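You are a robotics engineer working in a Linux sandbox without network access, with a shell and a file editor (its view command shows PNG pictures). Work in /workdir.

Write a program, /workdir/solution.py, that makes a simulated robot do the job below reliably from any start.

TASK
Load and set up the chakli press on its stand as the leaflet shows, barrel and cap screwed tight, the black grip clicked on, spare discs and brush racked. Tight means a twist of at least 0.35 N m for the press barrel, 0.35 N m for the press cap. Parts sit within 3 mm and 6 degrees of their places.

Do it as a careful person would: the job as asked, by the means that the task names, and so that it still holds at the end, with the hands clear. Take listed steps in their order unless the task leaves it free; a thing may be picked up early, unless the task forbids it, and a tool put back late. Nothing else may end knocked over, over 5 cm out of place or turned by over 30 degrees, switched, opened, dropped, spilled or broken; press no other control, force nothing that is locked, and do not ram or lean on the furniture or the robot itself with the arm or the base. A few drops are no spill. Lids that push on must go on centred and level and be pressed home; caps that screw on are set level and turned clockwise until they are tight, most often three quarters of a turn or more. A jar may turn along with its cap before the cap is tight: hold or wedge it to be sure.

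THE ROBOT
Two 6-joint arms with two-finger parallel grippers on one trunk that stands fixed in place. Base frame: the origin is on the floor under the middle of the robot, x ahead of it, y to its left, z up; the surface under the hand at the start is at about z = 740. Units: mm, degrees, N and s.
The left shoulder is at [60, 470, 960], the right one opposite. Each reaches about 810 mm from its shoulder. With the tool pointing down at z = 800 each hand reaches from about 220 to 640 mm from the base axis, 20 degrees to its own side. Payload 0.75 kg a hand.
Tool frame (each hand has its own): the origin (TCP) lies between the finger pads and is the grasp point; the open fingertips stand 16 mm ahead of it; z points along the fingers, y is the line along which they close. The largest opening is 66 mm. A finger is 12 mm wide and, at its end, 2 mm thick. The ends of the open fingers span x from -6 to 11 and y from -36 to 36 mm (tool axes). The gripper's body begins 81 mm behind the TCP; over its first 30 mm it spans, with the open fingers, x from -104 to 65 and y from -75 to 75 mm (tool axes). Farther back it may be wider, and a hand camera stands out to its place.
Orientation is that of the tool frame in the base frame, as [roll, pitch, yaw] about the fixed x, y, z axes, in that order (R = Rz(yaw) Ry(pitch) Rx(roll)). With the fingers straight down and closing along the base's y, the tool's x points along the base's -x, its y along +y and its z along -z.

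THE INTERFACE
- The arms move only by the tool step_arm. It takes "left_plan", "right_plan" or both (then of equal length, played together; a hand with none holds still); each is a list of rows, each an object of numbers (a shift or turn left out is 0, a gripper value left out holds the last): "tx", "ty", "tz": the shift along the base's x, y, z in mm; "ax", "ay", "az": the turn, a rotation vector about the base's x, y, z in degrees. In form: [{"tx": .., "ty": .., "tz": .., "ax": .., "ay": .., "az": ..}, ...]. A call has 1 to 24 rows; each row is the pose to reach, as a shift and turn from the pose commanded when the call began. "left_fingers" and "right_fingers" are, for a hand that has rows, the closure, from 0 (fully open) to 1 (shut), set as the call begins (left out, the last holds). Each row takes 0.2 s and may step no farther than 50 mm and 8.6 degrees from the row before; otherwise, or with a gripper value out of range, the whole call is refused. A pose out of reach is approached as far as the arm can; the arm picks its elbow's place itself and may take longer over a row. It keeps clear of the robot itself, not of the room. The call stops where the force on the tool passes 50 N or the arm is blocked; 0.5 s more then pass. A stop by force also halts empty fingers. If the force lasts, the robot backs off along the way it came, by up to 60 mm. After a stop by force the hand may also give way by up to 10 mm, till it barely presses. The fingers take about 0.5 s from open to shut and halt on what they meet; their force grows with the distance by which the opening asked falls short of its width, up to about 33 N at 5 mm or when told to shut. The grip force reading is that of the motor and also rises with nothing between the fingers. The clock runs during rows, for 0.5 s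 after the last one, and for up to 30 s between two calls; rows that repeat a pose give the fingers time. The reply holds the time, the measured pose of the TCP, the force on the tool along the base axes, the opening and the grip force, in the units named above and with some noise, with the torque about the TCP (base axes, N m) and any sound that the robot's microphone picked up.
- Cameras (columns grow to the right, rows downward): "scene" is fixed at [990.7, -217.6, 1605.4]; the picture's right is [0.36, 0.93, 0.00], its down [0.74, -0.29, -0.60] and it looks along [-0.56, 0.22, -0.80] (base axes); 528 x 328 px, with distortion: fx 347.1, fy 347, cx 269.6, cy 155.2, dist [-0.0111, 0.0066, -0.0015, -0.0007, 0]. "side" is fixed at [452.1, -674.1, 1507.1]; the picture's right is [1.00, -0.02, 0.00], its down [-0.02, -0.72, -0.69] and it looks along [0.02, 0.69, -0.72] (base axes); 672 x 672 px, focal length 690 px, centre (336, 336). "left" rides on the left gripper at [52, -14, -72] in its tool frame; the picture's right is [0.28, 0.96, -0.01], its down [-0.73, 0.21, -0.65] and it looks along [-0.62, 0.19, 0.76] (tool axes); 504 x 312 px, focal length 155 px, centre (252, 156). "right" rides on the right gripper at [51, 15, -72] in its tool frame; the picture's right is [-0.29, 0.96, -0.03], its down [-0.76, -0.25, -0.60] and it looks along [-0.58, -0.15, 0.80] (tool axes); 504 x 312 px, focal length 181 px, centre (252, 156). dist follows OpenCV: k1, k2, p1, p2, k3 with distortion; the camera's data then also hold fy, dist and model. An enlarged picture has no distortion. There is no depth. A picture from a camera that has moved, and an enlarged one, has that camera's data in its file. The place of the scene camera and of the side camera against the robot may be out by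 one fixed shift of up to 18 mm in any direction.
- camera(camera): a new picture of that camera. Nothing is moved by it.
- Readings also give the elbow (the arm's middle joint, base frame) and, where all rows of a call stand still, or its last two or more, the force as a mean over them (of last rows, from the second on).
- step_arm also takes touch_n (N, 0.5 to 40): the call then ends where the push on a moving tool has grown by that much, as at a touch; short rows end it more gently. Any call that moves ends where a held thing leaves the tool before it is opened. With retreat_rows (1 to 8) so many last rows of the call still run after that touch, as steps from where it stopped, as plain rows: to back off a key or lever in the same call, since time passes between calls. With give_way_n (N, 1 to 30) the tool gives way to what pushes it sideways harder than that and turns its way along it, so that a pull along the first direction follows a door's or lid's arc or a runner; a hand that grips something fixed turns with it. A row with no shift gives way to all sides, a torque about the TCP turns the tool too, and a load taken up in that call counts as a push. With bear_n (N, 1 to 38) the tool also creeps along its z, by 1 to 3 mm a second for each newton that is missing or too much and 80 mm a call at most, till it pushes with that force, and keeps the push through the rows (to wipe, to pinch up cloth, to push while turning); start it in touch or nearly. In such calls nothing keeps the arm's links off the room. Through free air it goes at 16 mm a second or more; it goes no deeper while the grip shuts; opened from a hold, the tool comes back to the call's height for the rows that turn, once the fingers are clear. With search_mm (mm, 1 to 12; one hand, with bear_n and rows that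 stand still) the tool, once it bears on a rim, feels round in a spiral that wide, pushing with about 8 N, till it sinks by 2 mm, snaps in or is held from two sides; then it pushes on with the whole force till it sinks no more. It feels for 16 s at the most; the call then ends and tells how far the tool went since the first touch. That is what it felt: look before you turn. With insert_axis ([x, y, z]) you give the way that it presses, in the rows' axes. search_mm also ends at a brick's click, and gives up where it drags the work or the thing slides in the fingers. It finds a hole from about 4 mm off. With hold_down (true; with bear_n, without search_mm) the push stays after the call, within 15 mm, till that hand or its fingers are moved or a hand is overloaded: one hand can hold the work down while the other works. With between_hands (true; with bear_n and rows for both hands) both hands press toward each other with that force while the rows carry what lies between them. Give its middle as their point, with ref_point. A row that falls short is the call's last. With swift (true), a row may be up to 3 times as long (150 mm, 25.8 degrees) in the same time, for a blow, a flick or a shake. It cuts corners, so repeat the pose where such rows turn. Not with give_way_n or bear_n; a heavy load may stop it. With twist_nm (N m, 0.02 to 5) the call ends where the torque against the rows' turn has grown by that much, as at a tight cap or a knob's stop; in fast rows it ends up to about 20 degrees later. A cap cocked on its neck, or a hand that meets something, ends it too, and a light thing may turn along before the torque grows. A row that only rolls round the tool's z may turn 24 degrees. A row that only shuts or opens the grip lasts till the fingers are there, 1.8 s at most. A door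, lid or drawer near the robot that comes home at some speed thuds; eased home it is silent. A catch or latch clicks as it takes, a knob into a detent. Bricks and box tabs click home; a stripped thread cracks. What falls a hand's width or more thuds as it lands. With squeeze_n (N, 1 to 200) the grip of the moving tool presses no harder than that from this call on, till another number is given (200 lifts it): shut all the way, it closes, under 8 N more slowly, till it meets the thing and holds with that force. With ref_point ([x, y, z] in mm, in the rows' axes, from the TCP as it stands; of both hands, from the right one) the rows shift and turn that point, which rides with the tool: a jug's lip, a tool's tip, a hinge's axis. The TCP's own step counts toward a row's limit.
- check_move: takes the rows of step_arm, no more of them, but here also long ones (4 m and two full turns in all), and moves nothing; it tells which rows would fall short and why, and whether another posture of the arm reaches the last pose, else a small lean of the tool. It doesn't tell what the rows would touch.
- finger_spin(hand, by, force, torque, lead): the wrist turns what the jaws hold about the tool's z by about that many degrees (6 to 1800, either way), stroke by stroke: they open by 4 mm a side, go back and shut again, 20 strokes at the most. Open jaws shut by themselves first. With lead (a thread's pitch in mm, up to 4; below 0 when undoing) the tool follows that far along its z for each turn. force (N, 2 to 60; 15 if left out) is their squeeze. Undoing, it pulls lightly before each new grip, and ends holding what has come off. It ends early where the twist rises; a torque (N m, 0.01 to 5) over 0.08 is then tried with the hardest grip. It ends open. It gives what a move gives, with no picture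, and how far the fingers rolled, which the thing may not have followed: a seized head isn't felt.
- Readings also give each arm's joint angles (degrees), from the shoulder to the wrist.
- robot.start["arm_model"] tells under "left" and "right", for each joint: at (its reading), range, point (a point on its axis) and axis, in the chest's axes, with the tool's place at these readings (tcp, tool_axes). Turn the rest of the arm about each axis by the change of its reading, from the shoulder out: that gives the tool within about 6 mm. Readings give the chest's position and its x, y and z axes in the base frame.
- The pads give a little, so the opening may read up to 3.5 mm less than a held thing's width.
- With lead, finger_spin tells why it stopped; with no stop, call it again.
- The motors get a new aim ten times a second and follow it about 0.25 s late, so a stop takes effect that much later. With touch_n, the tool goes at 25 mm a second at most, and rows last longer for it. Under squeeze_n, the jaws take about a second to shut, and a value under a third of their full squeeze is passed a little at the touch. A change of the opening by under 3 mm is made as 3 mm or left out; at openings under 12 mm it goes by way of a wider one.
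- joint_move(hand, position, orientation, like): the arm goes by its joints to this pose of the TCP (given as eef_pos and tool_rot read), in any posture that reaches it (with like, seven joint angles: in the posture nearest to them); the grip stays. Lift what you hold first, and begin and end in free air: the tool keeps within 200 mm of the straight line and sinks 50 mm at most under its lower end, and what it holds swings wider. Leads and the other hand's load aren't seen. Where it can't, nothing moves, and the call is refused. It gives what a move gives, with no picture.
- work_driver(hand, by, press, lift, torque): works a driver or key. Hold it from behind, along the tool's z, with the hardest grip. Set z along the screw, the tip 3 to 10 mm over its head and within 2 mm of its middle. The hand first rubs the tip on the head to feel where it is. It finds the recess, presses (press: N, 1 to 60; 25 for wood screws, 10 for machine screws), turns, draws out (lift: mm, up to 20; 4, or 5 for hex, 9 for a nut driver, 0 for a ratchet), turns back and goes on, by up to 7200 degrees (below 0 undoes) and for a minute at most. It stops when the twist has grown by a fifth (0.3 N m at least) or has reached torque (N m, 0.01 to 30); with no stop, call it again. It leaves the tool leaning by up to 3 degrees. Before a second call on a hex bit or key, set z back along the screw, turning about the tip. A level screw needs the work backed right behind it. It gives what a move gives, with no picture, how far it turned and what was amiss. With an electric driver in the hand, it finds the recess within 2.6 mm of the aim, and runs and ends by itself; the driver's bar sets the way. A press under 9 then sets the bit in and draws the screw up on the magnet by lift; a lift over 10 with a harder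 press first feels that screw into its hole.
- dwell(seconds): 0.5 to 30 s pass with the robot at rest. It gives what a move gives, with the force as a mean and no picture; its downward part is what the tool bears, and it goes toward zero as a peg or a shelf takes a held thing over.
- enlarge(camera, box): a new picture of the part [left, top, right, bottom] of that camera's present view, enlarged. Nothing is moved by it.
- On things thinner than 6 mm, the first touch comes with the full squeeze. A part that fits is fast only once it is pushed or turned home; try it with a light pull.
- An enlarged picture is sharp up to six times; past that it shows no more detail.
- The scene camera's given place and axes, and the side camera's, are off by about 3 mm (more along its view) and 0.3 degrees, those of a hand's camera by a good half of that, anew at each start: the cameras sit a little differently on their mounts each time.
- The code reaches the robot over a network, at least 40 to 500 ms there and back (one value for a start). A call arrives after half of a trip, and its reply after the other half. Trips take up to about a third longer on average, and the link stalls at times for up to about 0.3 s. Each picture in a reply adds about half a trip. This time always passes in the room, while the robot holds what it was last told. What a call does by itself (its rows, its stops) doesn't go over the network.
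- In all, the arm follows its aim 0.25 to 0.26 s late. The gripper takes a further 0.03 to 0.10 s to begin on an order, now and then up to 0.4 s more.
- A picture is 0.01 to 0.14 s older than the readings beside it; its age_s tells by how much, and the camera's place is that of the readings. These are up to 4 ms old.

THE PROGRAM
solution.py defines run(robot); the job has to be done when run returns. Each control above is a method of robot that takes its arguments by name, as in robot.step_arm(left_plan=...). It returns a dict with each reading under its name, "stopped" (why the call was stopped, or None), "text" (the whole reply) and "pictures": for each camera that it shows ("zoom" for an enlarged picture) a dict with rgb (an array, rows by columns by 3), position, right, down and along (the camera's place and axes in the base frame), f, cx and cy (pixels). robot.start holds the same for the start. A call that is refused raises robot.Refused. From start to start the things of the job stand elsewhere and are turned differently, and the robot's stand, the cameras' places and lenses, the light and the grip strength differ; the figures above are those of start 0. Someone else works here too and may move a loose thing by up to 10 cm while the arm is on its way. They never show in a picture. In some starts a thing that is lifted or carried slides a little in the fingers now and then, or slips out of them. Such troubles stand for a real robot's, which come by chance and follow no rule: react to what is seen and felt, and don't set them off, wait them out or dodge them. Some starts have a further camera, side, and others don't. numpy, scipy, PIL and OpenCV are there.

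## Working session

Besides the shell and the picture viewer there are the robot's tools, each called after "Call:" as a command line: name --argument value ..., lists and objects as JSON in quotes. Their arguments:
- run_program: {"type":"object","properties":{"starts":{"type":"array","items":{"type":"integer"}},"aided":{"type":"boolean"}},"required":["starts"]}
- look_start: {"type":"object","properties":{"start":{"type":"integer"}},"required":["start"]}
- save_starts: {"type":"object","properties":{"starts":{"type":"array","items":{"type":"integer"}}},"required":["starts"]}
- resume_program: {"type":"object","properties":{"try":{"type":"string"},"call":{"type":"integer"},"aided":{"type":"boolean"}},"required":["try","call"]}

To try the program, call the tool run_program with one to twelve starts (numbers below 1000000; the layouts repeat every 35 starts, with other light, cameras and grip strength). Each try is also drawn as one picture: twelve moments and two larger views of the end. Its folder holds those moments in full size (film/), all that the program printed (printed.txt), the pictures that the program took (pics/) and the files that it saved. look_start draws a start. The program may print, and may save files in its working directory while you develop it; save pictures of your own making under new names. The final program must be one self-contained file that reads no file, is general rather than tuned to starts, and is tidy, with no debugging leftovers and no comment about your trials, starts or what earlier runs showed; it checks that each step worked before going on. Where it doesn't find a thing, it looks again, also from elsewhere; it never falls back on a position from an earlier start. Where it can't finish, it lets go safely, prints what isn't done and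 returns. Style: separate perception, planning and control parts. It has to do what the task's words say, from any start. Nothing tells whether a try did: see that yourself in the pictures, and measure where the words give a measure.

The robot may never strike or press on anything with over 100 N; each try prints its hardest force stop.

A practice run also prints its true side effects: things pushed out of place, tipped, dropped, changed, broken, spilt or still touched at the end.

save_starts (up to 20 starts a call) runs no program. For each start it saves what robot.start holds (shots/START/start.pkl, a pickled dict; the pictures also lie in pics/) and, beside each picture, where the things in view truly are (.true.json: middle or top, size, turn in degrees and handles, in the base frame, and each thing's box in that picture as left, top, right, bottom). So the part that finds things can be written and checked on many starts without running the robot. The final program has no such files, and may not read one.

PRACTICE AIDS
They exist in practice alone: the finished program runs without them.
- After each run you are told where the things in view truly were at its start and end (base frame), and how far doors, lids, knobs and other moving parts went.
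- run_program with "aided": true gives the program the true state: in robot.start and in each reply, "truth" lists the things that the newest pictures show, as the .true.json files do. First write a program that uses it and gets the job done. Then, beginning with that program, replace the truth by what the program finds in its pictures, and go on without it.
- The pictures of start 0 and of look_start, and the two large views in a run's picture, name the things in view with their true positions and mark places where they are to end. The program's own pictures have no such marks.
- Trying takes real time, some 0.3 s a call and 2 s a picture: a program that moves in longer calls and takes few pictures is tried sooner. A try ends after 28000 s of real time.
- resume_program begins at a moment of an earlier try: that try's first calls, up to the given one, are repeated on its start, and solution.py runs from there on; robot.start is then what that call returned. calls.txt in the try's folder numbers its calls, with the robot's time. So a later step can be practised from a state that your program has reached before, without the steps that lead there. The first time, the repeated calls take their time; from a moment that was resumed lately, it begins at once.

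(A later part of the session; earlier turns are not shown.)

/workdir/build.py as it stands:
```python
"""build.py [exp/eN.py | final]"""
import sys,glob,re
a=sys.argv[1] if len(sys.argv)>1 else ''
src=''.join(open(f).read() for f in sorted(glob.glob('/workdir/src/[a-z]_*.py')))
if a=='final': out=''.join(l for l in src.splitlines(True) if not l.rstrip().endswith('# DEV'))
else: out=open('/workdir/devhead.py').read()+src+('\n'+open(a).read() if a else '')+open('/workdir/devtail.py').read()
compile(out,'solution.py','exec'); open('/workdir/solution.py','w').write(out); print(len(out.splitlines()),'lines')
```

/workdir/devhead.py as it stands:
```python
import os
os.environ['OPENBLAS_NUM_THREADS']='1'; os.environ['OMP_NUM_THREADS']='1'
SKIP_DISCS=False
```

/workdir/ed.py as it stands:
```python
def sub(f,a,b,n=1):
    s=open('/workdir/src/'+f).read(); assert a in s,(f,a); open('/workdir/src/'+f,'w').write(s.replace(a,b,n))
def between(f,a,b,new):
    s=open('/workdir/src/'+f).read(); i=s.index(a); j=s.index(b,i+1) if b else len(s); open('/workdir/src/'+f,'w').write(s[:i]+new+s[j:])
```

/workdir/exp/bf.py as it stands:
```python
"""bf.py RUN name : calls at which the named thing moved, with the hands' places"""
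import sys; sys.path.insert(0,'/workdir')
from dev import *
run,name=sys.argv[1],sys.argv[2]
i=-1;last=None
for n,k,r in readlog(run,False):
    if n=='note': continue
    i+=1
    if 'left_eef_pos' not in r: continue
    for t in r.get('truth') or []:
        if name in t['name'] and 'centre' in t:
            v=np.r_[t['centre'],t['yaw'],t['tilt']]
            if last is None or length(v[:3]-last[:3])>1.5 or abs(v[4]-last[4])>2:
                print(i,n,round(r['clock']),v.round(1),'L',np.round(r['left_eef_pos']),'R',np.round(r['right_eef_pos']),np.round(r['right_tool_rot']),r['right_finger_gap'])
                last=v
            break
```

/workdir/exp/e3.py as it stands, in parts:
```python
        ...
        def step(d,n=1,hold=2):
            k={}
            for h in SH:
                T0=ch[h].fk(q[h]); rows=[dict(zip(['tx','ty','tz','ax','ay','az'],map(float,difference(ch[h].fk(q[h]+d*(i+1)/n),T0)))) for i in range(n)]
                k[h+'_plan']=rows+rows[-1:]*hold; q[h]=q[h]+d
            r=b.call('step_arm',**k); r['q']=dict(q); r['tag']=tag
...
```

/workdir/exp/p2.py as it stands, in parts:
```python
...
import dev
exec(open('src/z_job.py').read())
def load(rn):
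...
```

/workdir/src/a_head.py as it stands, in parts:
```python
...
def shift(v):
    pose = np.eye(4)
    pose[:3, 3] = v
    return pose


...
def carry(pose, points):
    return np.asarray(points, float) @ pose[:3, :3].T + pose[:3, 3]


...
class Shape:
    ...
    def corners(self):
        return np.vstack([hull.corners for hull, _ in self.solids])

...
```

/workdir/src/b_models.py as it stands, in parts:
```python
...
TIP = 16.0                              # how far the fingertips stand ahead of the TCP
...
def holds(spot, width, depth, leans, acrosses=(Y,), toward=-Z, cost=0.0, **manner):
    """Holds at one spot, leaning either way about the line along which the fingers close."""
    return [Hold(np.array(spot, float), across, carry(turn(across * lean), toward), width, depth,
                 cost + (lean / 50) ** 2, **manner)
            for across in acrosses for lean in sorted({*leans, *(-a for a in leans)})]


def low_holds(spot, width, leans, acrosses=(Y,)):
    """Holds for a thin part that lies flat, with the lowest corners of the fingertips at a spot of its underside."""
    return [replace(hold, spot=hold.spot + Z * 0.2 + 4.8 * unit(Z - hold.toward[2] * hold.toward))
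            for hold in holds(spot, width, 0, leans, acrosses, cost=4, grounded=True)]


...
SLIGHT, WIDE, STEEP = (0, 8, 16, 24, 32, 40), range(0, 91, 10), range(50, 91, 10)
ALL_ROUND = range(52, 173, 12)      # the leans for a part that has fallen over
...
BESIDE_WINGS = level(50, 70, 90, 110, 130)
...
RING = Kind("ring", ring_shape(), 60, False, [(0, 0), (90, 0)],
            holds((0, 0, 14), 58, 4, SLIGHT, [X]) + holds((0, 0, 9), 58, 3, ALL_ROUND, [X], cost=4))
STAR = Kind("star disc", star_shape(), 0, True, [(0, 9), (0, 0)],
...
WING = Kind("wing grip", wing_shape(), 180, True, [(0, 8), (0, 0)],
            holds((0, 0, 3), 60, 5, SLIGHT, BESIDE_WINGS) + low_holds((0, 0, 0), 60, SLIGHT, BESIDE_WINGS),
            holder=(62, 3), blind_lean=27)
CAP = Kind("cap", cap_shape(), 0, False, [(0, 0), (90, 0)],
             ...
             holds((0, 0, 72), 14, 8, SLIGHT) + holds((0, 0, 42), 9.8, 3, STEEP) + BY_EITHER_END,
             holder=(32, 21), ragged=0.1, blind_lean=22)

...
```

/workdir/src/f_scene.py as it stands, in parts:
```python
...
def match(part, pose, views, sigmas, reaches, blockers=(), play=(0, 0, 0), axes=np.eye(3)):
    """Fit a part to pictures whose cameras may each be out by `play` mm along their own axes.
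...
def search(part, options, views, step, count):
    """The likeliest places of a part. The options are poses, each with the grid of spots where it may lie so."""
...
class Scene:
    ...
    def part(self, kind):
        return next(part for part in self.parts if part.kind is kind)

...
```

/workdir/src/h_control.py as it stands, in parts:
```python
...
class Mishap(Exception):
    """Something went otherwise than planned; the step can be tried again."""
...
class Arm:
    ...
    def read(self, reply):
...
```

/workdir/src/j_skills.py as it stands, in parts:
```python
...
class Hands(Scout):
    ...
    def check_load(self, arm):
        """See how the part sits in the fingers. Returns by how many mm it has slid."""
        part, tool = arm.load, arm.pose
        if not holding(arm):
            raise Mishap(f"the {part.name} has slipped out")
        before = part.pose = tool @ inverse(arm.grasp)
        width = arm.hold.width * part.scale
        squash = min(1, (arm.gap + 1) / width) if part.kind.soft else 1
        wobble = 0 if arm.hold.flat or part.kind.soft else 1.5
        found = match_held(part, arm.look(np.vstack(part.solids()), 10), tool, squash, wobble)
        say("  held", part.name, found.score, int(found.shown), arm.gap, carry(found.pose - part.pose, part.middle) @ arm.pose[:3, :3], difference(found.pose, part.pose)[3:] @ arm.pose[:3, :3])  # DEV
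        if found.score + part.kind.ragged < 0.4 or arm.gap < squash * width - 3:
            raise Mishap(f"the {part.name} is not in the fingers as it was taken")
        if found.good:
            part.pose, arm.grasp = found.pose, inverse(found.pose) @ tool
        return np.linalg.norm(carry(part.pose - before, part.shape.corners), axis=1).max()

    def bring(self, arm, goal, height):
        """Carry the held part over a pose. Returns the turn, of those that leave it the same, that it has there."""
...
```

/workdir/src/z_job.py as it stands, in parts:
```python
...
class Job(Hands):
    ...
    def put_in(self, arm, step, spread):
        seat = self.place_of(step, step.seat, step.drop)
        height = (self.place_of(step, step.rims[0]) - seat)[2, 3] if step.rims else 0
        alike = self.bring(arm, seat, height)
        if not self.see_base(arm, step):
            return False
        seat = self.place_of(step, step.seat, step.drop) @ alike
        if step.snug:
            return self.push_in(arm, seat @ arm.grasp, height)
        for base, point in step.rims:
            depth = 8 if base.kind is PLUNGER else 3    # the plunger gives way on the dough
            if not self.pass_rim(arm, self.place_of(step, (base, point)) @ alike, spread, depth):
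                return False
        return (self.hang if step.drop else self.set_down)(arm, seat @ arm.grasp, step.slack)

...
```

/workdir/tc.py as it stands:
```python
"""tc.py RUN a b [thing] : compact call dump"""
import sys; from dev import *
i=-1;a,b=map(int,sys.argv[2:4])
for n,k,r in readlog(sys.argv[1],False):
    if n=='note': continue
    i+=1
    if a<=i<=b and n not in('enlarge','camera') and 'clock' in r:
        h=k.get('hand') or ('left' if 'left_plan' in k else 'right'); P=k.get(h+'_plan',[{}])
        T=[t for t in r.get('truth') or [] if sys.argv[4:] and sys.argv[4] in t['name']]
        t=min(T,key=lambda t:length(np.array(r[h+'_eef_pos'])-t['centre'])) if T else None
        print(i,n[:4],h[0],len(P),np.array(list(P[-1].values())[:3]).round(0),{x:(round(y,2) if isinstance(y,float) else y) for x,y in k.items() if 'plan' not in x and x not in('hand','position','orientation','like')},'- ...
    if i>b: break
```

```bash
cd /workdir; ./rs 059; ./lg 059_start249 | grep -A70 "STEP wing" | grep -v "see stand" | head -70; echo; ./lg 059_start250 | grep -A70 "STEP brush" | grep -v "see stand"| head -50; echo;  ./lg 059_start252 | grep -A90 "STEP plunger" | grep -v "see stand"| head -90
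```

```text
236: d0 d1 d1 d1 d1 d1 d1 rin2 sta0 bar2 dou1 plu0 win1 cap3 bla1 bru1
245: d1 d1 d1 d1 d1 d1 rin1 sta0 bar1 dou1 plu0 win1 cap3 bla1 bru2
246: d1 d1 d1 d1 d1 d1 rin1 sta0 bar0 bar1 dou1 plu0 win1 cap4 bla1 bru1
247: d1 d1 d2 d1 d1 d1 rin1 sta0 bar1 dou1 plu0 win1 cap6 bla1 bru1
249: d1 d1 d1 d1 d1 d1 rin1 sta0 bar1 dou1 plu0 win0! win0
250: d2 d1 d1 d1 d1 d1 rin2 sta0 bar1 dou1 plu0 win1 cap3 bla1 bru4!
251: d1 d1 d1 d1 d1 d1 rin1 sta0 bar1 dou1 plu0 win1 cap3 bla1 bru1
252: d1 d1 d1 d1 d1 d1 rin3 sta0 bar1 dou1 plu0!!
253: d1 d1 d1 d1 d1 d1 rin1 sta0 bar1 dou1 plu0 win1 cap3 bla1 bru0 bru1
254: d1 d1 d1 d1 d1 d1 rin1 sta0 bar2 dou1 plu0 win1 cap3 bla1 bru1
255: d0 d1 d0 d1 d1 d1 d1 d1 rin2 sta0 bar1 dou1 plu0 win1 cap3 bla1 bru1
256: d1 d1 d1 d1 d1 d1 rin7 sta0 bar1 dou1 plu0 win1 cap5 bla1 bru1
573 STEP wing grip 3.84 left [0. 0. 3.] [-0.2 0.0 -0.9] False [42. 26. 115. -17. 50. -43.]
578 see wing grip 0.74 672 [-0.3 -0.0 1.1] [1.2 -0.4 -0.0]
580 see wing grip 0.73 677 [0.2 -0.3 -0.1] [0.9 0.8 0.0]
580 see wing grip 0.74 1420 [-0.1 0.3 0.5] [0.3 -0.4 -0.0]
581 settle [0.6 -0.75 0.8 -0.1 -0.0 0.0]
583 closed wing grip gap 56.3 of 57.55 [-0.2 0.8 -0.8 -0.0 -0.1 -0.1]
587 held wing grip 0.74 652 56.3 [-1.3 -0.0 4.9] [-0. -0.4 -0.4]
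588 STOPPED step_arm stopped in row 6 (left hand): the held thing left the tool; the commanded pose is now the measured one
588 MISHAP the left arm was stopped: stopped in row 6 (left hand): the held thing left the tool; the commanded pose is now the measured one
592 resync False [-2.23 0.5 -3.8 0.7 0.6 -0.2]
598 see wing grip 0.27 837 [2.6 0.2 -3.0] [2.1 -2.9 0.9]
605 see wing grip 0.29 690 [1.7 0.4 -4.5] [-5.1 -1.8 -5.3]
613 found wing grip [412.84 122.8 801.3] [0.0 0.7 0.6] 0.7 9.93
619 see wing grip 0.63 787 [1.5 0.6 0.8] [0.0 0.6 -0.2]
619 SITS wing grip [124.6 -11.19 34.5] [-9.8 117.8 -36.7] 70.06
619 STEP wing grip 8.45 left [0. 0. 3.] [-0.6 0.2 -0.7] False [31. 41. 112. 110. 60. -159.]
622 see wing grip 0.15 730 [-5.1 1.3 8.9] [0.6 3.4 -2.0]
630 found wing grip [291.61 19. 817.1] [-1. 0.0 0.0] 0.5 5.73
634 see wing grip 0.2 1380 [-0.36 -0.1 1.8] [1.0 -1.7 0.6]
634 found wing grip [415.85 -77.9 800.4] [0.7 -0.4 0.5] 0.6 5.44
639 see wing grip 0.65 432 [0.6 5. 1.1] [-1.6 0.8 -2.4]
639 found wing grip [288.2 -20.09 803.2] [-1. 0.0 0.0] 0.6 5.32
644 see wing grip 0.24 1322 [-2.3 1.5 4.2] [-0.3 -5.6 0.5]
678 found wing grip [494.55 -348.9 780.8] [0.0 0.9 0.3] 0.8 18.89
682 see wing grip 0.43 1265 [-2.3 -0.4 2.9] [0.1 2.9 0.2]
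682 found wing grip [497.43 -348.9 780.3] [0.0 0.9 0.3] 0.8 18.32
686 see wing grip 0.43 1257 [-3.0 1.8 -8.7] [1.1 2.3 0.7]
686 found wing grip [472.61 -346.8 778.1] [0.0 0.9 0.3] 0.8 16.59
690 see wing grip 0.34 1300 [2.0 0.1 0.3] [1.2 0.4 0.2]
724 found wing grip [487.73 -348.8 789.9] [-0.0 -0.9 -0.0] 0.8 17.48
730 see wing grip 0.43 1310 [0.1 0.3 -1.4] [0.4 2. 0.1]
730 found wing grip [502.35 -349.5 788.2] [0.0 0.9 0.0] 0.8 17.02
734 see wing grip 0.48 1295 [-0.9 -3.2 5.8] [0.1 -0.0 -0.0]
735 END mem 275

835 STEP brush 0.98 right [0. 0. 72.] [-0.2 0. -0.9] False [-31. 47. 61. -14. 62. -126.]
839 see brush 0.4 100 [-0.39 -0.6 0.4] [0.3 -1.3 0.0]
841 see brush 0.36 102 [1.7 1.3 -1.0] [1.1 -2.7 -0.1]
842 settle [0.97 -0.5 -0.4 -0.1 -0.1 -0.0]
844 closed brush gap 12.6 of 14.09 [-0.2 0.6 -0.7 -0.5 0.0 -0.0]
847 held brush 0.47 112 12.6 [-0.4 0.1 -0.6] [-0.4 2.6 -0.1]
847 lookout [0. 0. 0.]
849 settle [0.84 -0.2 1.2 0.2 0.1 0.0]
850 rim 0 3 [1.61 0.9 1.5] [0.3 -0.2 -0.1]
852 held brush 0.49 110 12.6 [0.3 0.1 -0.4] [-0.1 0.3 -0.0]
853 settle [0.02 1.1 -1.1 0.2 0.0 -0.1]
854 rim 0 3 [-1.02 3.0 1.3] [0.8 -0.1 -0.3]
856 held brush 0.5 115 12.6 [0.51 0.3 0.2] [-0.3 0.1 -0.0]
857 settle [0.65 -0.8 -0.3 -0.1 0.0 -0.1]
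858 rim 0 3 [-1.09 2.1 1.4] [0.4 -0.3 0.1]
860 held brush 0.43 122 12.6 [1.4 -0.3 -1.1] [1.0 0.2 0.2]
861 settle [-0.37 -0.9 -0.3 0.1 0.1 -0.0]
862 rim 0 3 [1.29 -3.8 -7.9] [-0.3 0.2 -0.1]
863 down 2 [2.2 -3.34 0.7 -0.1 0.0 -0.3]
873 see brush 0.14 477 [-1.7 -0.4 -1.8] [-0.7 1.6 -0.0]
880 see brush 0.02 515 [-0.9 0.2 0.5] [-1.0 0.0 -0.]
886 see brush 0.06 510 [0.2 -0.7 -0.6] [1.1 0.0 0.0]
893 see brush 0.15 477 [-0.9 0.0 0.0] [1.6 -1.5 0.]
901 found brush [425.75 5.8 776.6] [0.0 0.9 0.1] 0.7 9.97
906 see brush 0.67 690 [0.4 1.3 -2.7] [-1.8 0.1 -0.3]
906 SITS brush [65. -77.11 4.7] [-22.0 27. -36.4] 88.0
906 SITS brush [65. -77.11 4.7] [-22.0 27. -36.4] 88.0
906 SITS brush [65. -77.11 4.7] [-22.0 27. -36.4] 88.0
906 MISHAP the brush does not sit in its place
907 END mem 274

599 STEP plunger 0.69 left [0. 0. 62.] [0.2 0. -0.9] False [19. 27. 101. 18. 43. -63.]
605 see plunger 0.73 530 [-0.5 -0.4 0.4] [0.1 0.0 0.]
607 see plunger 0.73 525 [-0.0 -0.0 0.3] [0.1 0.1 0.]
607 see plunger 0.74 1055 [0.0 0.0 -0.1] [-0.0 -0.0 0.0]
608 settle [-0.09 0.6 -0.0 0.2 0.0 0.1]
610 closed plunger gap 8.3 of 9.48 [-0.3 -0.1 0.2 0.0 0.2 -0.1]
613 held plunger 0.54 345 5.4 [3.3 -0.1 9.9] [1.8 12.6 -0.7]
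613 MISHAP the plunger is not in the fingers as it was taken
615 STOPPED step_arm stopped in row 9 (left hand): the held thing left the tool; the commanded pose is now the measured one
615 MISHAP the left arm was stopped: stopped in row 9 (left hand): the held thing left the tool; the commanded pose is now the measured one
620 resync False [-0.23 1.6 -2.9 0.4 0.4 0.3]
629 found plunger [374.35 -107.9 791.0] [0.8 -0.4 -0.2] 0.4 1.09
635 see plunger 0.05 752 [5.3 7.4 7.8] [1.6 3.6 0.9]
703 found plunger [342.75 199.4 795.1] [0.3 0.1 -0.9] 0.7 4.17
709 see plunger 0.38 272 [0.3 0.2 -0.6] [0.5 0.5 0.2]
709 found plunger [326.42 197.6 801.3] [0.0 0.0 -1.] 0.6 4.07
713 see plunger 0.14 512 [3.9 7.2 6.9] [-0.8 -0.3 -0.3]
713 found plunger [326.86 191.5 800.9] [0.0 -0.0 -0.9] 0.6 3.87
717 see plunger 0.4 260 [-0.97 1.1 1.8] [-0.1 -0.0 -0.1]
752 END mem 251
```

```bash
cd /workdir; ls -la runs/059_start249 runs/059_start250 runs/059_start252 | grep -v "^d"; python exp/bf.py runs/059_start252 plunger | tail -12; python tc.py runs/059_start252 609 621 "press barrel"; python exp/bf.py runs/059_start249 wing | tail -8; python exp/bf.py runs/059_start250 brush | tail -22
```

```text
runs/059_start249:
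total 51612
-rw-r--r--   1 agent agent    15242 Jan  1  1970 calls.txt
-rw-r--r--   1 agent agent  1395620 Jan  1  1970 film.png
-rw-r--r--   1 agent agent 51203038 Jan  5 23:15 log.pkl
-rw-r--r--   1 agent agent    26392 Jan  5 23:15 log.txt
-rw-r--r--   1 agent agent       95 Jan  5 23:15 printed.txt
-rw-r--r--   1 agent agent   143381 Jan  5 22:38 solution.py

runs/059_start250:
total 57348
-rw-r--r--   1 agent agent    19074 Jan  1  1970 calls.txt
-rw-r--r--   1 agent agent  1438170 Jan  1  1970 film.png
-rw-r--r--   1 agent agent 57017019 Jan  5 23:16 log.pkl
-rw-r--r--   1 agent agent    35205 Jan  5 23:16 log.txt
-rw-r--r--   1 agent agent       63 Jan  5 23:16 printed.txt
-rw-r--r--   1 agent agent   143381 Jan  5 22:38 solution.py

runs/059_start252:
total 50052
-rw-r--r--   1 agent agent    15607 Jan  1  1970 calls.txt
-rw-r--r--   1 agent agent  1509976 Jan  1  1970 film.png
-rw-r--r--   1 agent agent 49488425 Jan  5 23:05 log.pkl
-rw-r--r--   1 agent agent    25153 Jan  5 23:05 log.txt
-rw-r--r--   1 agent agent       91 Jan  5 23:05 printed.txt
-rw-r--r--   1 agent agent   143381 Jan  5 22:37 solution.py
0 start 0 [471. 289. 801. -85.   0.] L [287. -16. 963.] R [ 320. -344.  993.] [-180.   -1. -180.] 66.1
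611 step_arm 1032 [472. 288. 806. -79.   0.] L [473. 287. 848.] R [ 344. -566. 1000.] [176.   0. 159.] 65.3
612 step_arm 1037 [350. -53. 893. -76.   2.] L [355. -47. 941.] R [ 344. -566. 1000.] [176.   0. 159.] 65.3
614 step_arm 1039 [349. -51. 918. -76.   2.] L [354. -44. 967.] R [ 344. -566. 1000.] [176.   0. 159.] 65.3
615 step_arm 1042 [363. -50. 875. -76.  45.] L [474.   8. 878.] R [ 344. -566. 1000.] [176.   0. 159.] 65.3
609 step l 8 [ -3.   1. -21.] {} -> [472.7, 286.8, 823.9] F [1.3, 1.0, 2.8] gap 29.2 0.0  ([349.0, -52.0, 815.0], 13.0, 0)
610 step l 4 [0. 0. 0.] {'left_fingers': 1.0, 'squeeze_n': 200} -> [473.0, 286.7, 823.9] F [1.7, 0.6, 2.2] gap 8.3 30.8  ([349.0, -52.0, 815.0], 13.0, 0)
611 step l 4 [ 5. -2. 39.] {} -> [472.9, 286.8, 847.9] F [-0.4, -0.4, -5.1] gap 8.3 30.7  ([349.0, -52.0, 815.0], 13.0, 0)
612 step l 21 [-125. -333.   76.] {} -> [355.2, -46.7, 940.9] F [2.1, -2.5, 7.1] gap 5.4 31.3  ([349.0, -52.0, 815.0], 13.0, 0)
614 step l 4 [ 0. -0. 40.] {} -> [353.9, -44.3, 966.7] F [-8.2, 14.0, -7.2] gap 5.4 31.0  ([348.0, -51.0, 840.0], 13.0, 2)
615 step l 13 [ 126.   58. -140.] {} -> [473.6, 7.5, 877.7] F [-5.5, 6.3, -2.3] gap 0.0 23.8 in row 9 ( ([345.0, -53.0, 819.0], 13.0, 9)
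616 step l 2 [-0.  0. -0.] {} -> [473.6, 7.6, 877.7] F [-5.8, 5.8, -2.0] gap 0.0 23.4  ([345.0, -53.0, 819.0], 13.0, 9)
617 step l 3 [0. 0. 0.] {'left_fingers': 0.55} -> [473.6, 7.9, 877.7] F [-6.0, 6.8, -0.9] gap 30.1 0.1  ([345.0, -53.0, 819.0], 13.0, 9)
618 step l 7 [-1.  1. 17.] {} -> [473.2, 7.4, 898.6] F [-10.0, 10.0, -2.4] gap 30.1 0.0  ([345.0, -53.0, 819.0], 13.0, 9)
619 step l 4 [-2.  1. 45.] {} -> [471.2, 9.1, 924.5] F [2.9, -3.1, -2.4] gap 30.1 0.0  ([345.0, -53.0, 819.0], 13.0, 9)
620 step l 8 [-10.  15.  29.] {} -> [462.2, 22.2, 958.5] F [9.5, -8.7, 1.5] gap 30.1 0.0  ([345.0, -53.0, 819.0], 13.0, 9)
621 join l 1 [] {} -> [463.4, 19.7, 965.6] F [11.1, -11.4, 2.3] gap 30.1 0.0  ([345.0, -53.0, 819.0], 13.0, 9)
0 start 0 [341. 281. 772. -77.   0.] L [ 346.   65. 1032.] R [ 391. -332. 1056.] [-180.   -1. -180.] 66.0
584 step_arm 1006 [341. 282. 792. -77.   0.] L [341. 278. 804.] R [ 347. -576. 1000.] [-177.    1.  162.] 65.3
585 step_arm 1009 [403.  74. 898.  29.  15.] L [406.  79. 916.] R [ 347. -576. 1000.] [-177.    1.  162.] 65.3
586 step_arm 1013 [385. -44. 871.  89.   0.] L [389. -33. 889.] R [ 347. -576. 1000.] [-177.    1.  162.] 65.3
588 step_arm 1015 [400. -48. 853.  82.  56.] L [385. -28. 960.] R [ 347. -576. 1000.] [-177.    1.  162.] 65.3
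0 start 0 [ 537. -125.  801. -136.    0.] L [ 333.  118. 1008.] R [ 326. -135. 1053.] [-179.   -1. -180.] 65.9
845 step_arm 1536 [ 538. -124.  847. -135.    1.] L [ 341.  572. 1000.] R [ 538. -130.  886.] [-177.  -19.   75.] 12.6
846 step_arm 1539 [ 448.  -19.  848. -112.    1.] L [ 341.  572. 1000.] R [450. -24. 887.] [-177.  -18.   99.] 12.6
849 step_arm 1541 [ 449.  -20.  839. -112.    3.] L [ 341.  572. 1000.] R [450. -24. 878.] [-177.  -16.   98.] 12.6
850 step_arm 1543 [ 450.  -20.  835. -112.    3.] L [ 341.  572. 1000.] R [451. -24. 874.] [-178.  -16.   98.] 12.6
851 step_arm 1545 [ 448.  -18.  843. -113.    3.] L [ 341.  572. 1000.] R [449. -22. 882.] [-177.  -16.   98.] 12.6
853 step_arm 1547 [ 448.  -19.  836. -112.    3.] L [ 341.  572. 1000.] R [449. -23. 875.] [-177.  -16.   98.] 12.6
854 step_arm 1548 [ 449.  -18.  835. -113.    5.] L [ 341.  572. 1000.] R [450. -21. 873.] [-177.  -16.   98.] 12.6
855 step_arm 1550 [ 448.  -20.  842. -113.    5.] L [ 341.  572. 1000.] R [449. -23. 881.] [-177.  -16.   98.] 12.6
857 step_arm 1552 [ 449.  -21.  837. -113.    6.] L [ 341.  572. 1000.] R [449. -24. 876.] [-176.  -15.   98.] 12.6
858 step_arm 1554 [ 448.  -20.  835. -113.    7.] L [ 341.  572. 1000.] R [449. -22. 874.] [-177.  -16.   98.] 12.6
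859 step_arm 1555 [ 451.  -22.  846. -113.    7.] L [ 341.  572. 1000.] R [452. -23. 884.] [-177.  -16.   98.] 12.6
861 step_arm 1557 [ 449.  -25.  836. -113.    7.] L [ 341.  572. 1000.] R [449. -27. 874.] [-178.  -16.   98.] 12.6
862 step_arm 1559 [ 448.  -28.  824. -114.    8.] L [ 341.  572. 1000.] R [448. -29. 863.] [-178.  -15.   98.] 12.6
863 step_arm 1561 [ 451.  -28.  815. -114.   10.] L [ 341.  572. 1000.] R [451. -29. 853.] [-178.  -15.   98.] 12.6
865 step_arm 1564 [426.   9. 779.   6.  88.] L [ 341.  572. 1000.] R [452. -28. 853.] [-178.  -15.   98.] 33.8
```

```bash
cd /workdir; cat > exp/sl.py <<'E'
import re,glob,collections,numpy as np
B=collections.defaultdict(list); S=[]
for r in sorted(glob.glob('runs/04[3-9]_*')+glob.glob('runs/05*')):
    try: L=open(r+'/log.txt').read().split('\n')
    except: continue
    lean=None
    for i,l in enumerate(L):
        m=re.search(r'STEP brush .*?\[.*?72\.\] \[\s*([-\d.]+)',l)
        if m: lean=float(m[1])
        m=re.match(r'\[(\d+).*?held ([a-z ]+) ([-\d.]+) (\d+) ([\d.]+) \[(.*?)\]',l)
        if m:
            v=np.array(m[6].split(),float)
            if m[2]=='brush' and lean is not None: B[lean].append((float(m[3]),int(m[4]))); lean=None
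            if v[2]>2.5 and float(m[3])>.55: S.append((m[2][:5],r[5:].replace('start',''),round(v[2],1),'left the tool' in ''.join(L[i:i+5])))
for k in sorted(B): print(k,len(B[k]),np.min(B[k],0),np.median(B[k],0))
print(sorted(S))
E
python exp/sl.py
```

```text
-0.9 1 [  0.66 257.  ] [  0.66 257.  ]
-0.53 1 [  0.43 115.  ] [  0.43 115.  ]
-0.41 4 [ 0.39 70.  ] [ 0.425 79.5  ]
-0.28 4 [ 0.43 90.  ] [  0.455 106.   ]
-0.14 2 [  0.67 190.  ] [  0.7 196. ]
0.0 13 [  0.67 205.  ] [  0.7 232. ]
0.14 57 [  0.6 155. ] [  0.7 250. ]
0.28 22 [  0.54 227.  ] [  0.695 253.5  ]
0.41 3 [  0.65 245.  ] [  0.68 262.  ]
[('barre', '052_192', np.float64(3.1), False), ('barre', '059_236', np.float64(4.0), False), ('brush', '049_183', np.float64(2.8), False), ('brush', '058_238', np.float64(2.7), False), ('dough', '047_171', np.float64(2.6), False), ('dough', '049_179', np.float64(3.6), False), ('dough', '052_200', np.float64(3.4), False), ('plung', '059_249', np.float64(3.5), False), ('ring', '049_179', np.float64(5.8), False), ('ring', '054_203', np.float64(6.3), False), ('ring', '054_206', np.float64(5.1), False), ('ring', '054_210', np.float64(5.5), False), ('ring', '057_225', np.float64(4.4), False), ('ring', '057_230', np.float64(7.1), False), ('ring', '059_249', np.float64(3.1), False), ('spare', '043_141', np.float64(2.8), False), ('spare', '043_147', np.float64(3.9), False), ('spare', '049_182', np.float64(2.7), False), ('spare', '056_205', np.float64(2.7), False), ('spare', '057_230', np.float64(2.6), False), ('spare', '059_252', np.float64(2.6), False), ('spare', '059_252', np.float64(2.6), False), ('wing ', '043_118', np.float64(3.7), False), ('wing ', '054_203', np.float64(4.2), False), ('wing ', '057_228', np.float64(2.7), False), ('wing ', '058_243', np.float64(3.7), False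), ('wing ', '059_249', np.float64(4.9), True)]
```

```bash
cd /workdir && cat > e.py <<'E'
from ed import *
sub('b_models.py','blind_lean=22)','blind_lean=13)')
sub('b_models.py','''            holds((0, 0, 14), 58, 4, SLIGHT, [X]) + holds((0, 0, 9), 58, 3, ALL_ROUND, [X], cost=4))''',
'''            holds((0, 0, 14), 58, 5.5, SLIGHT[:3], [X]) + holds((0, 0, 14), 58, 4, SLIGHT, [X], cost=1)
            + holds((0, 0, 9), 58, 3, ALL_ROUND, [X], cost=4))''')
sub('b_models.py','''            holds((0, 0, 3), 60, 5, SLIGHT, BESIDE_WINGS) + low_holds((0, 0, 0), 60, SLIGHT, BESIDE_WINGS),
            holder=(62, 3), blind_lean=27)''','''            holds((0, 0, 3), 60, 7, SLIGHT, BESIDE_WINGS) + holds((0, 0, 3), 60, 5, SLIGHT, BESIDE_WINGS, cost=1)
            + low_holds((0, 0, 0), 60, SLIGHT, BESIDE_WINGS), holder=(62, 1.5), blind_lean=27)''')
sub('j_skills.py','''        if found.score + part.kind.ragged < 0.4 or arm.gap < squash * width - 3:
            raise''','''        if found.score + part.kind.ragged < 0.4:
            raise''')
sub('j_skills.py','''        wobble = 0 if arm.hold.flat''','''        if arm.gap < squash * width - 3:
            arm.grasp = shift(Z * (part.shape.corners[:, 2].max() - 8 - carry(arm.grasp, Z * TIP)[2])) @ arm.grasp
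            raise Mishap(f"the {part.name} has slid down to its thin end")
        wobble = 0 if arm.hold.flat''')
sub('z_job.py','''        alike = self.bring(arm, seat, height)
''','''        alike = self.bring(arm, seat, height + 20 * step.snug)     # a snug part must not slide into its bore unseen
''')
E
python e.py; python build.py && python lint.py; ALL=1 timeout 300 python exp/p2.py runs/059_start249 runs/059_start250 runs/059_start252 runs/059_start245 runs/059_start253
```

```text
2845 lines
0 249 staR6 drag(-150,-20,0)121>2 dR1 dR2 dR2 dR2 dR2 dR1 rinL3 staR1 barL6 douL1 pluL1 winL3 capL2 scr280 blaR0 brace8 bruR4~ bruL0 9s
0 250 staL4 drag(-60,-50,0)38>11 dR4 dR3 dR3 dR3 dR2 dR2 rinL0 staR2 barL5 douL0 pluL0 winL4 capL1 scr290 blaR1 brace8 bruR2 5s
0 252 staR3 drag(-80,40,0)10>1 dR1 dR2 dR2 dR2 dR2 dR1 rinL3 staR1 barL5 douL1 pluL1 winL2 capL1 scr280 blaR0 brace8 bruR0 6s
0 245 staR4 drag(-30,0,0)17>8 dR4 dR3 dR2 dR2 dR2 dR1 rinL7 staR1 barL7 douL2 pluL2 winL6 capL3 scr290 blaR0 brace9 bruR2 8s
0 253 staR6 drag(-50,-20,0)61>15 dR11 dR3 dR2 dR1 dR2 dR1 rinL2 staR1 barL6 douL1 pluL1 winL5 capL1 scr280 blaR0 brace9 bruR4~ bruL0 9s
```

```bash
cd /workdir && python build.py final && python lint.py x; grep -n "say(\|note(\|show(\|DEV\|open(\|SKIP\|pickle\|truth" solution.py; sed -n 1,40p solution.py; cp solution.py final_060.py
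```

```text
2763 lines
long 1020 127
long 1090 121
long 1211 125
long 1229 123
long 1414 121
long 1430 125
long 1469 122
long 1516 121
long 1556 121
long 1560 125
long 1616 135
long 1634 124
long 1966 125
long 1988 121
long 2012 121
long 2033 123
long 2083 121
long 2090 123
long 2301 121
long 2615 125
"""Load and set up a chakli press on its stand with a two-armed robot.

Parts of this file: geometry, part models, perception, planning, control, and the job itself.
Units are mm, degrees, N and s. A pose is a 4 x 4 matrix.
"""
import copy
import functools
import operator
from dataclasses import dataclass, field, replace

import cv2
import numpy as np
from scipy.optimize import least_squares
from scipy.spatial import ConvexHull


# ============================================================================ geometry

X, Y, Z = np.eye(3)


def unit(v):
    v = np.asarray(v, float)
    return v / (np.linalg.norm(v, axis=-1, keepdims=True) + 1e-12)


def length(v):
    return float(np.linalg.norm(v))


def wrap(angle, period=360.0):
    return (angle + period / 2) % period - period / 2


def heading(v):
    return float(np.degrees(np.arctan2(v[1], v[0])))


def angle_between(a, b):
    return float(np.degrees(np.arccos(np.clip(unit(a) @ unit(b), -1, 1))))
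```

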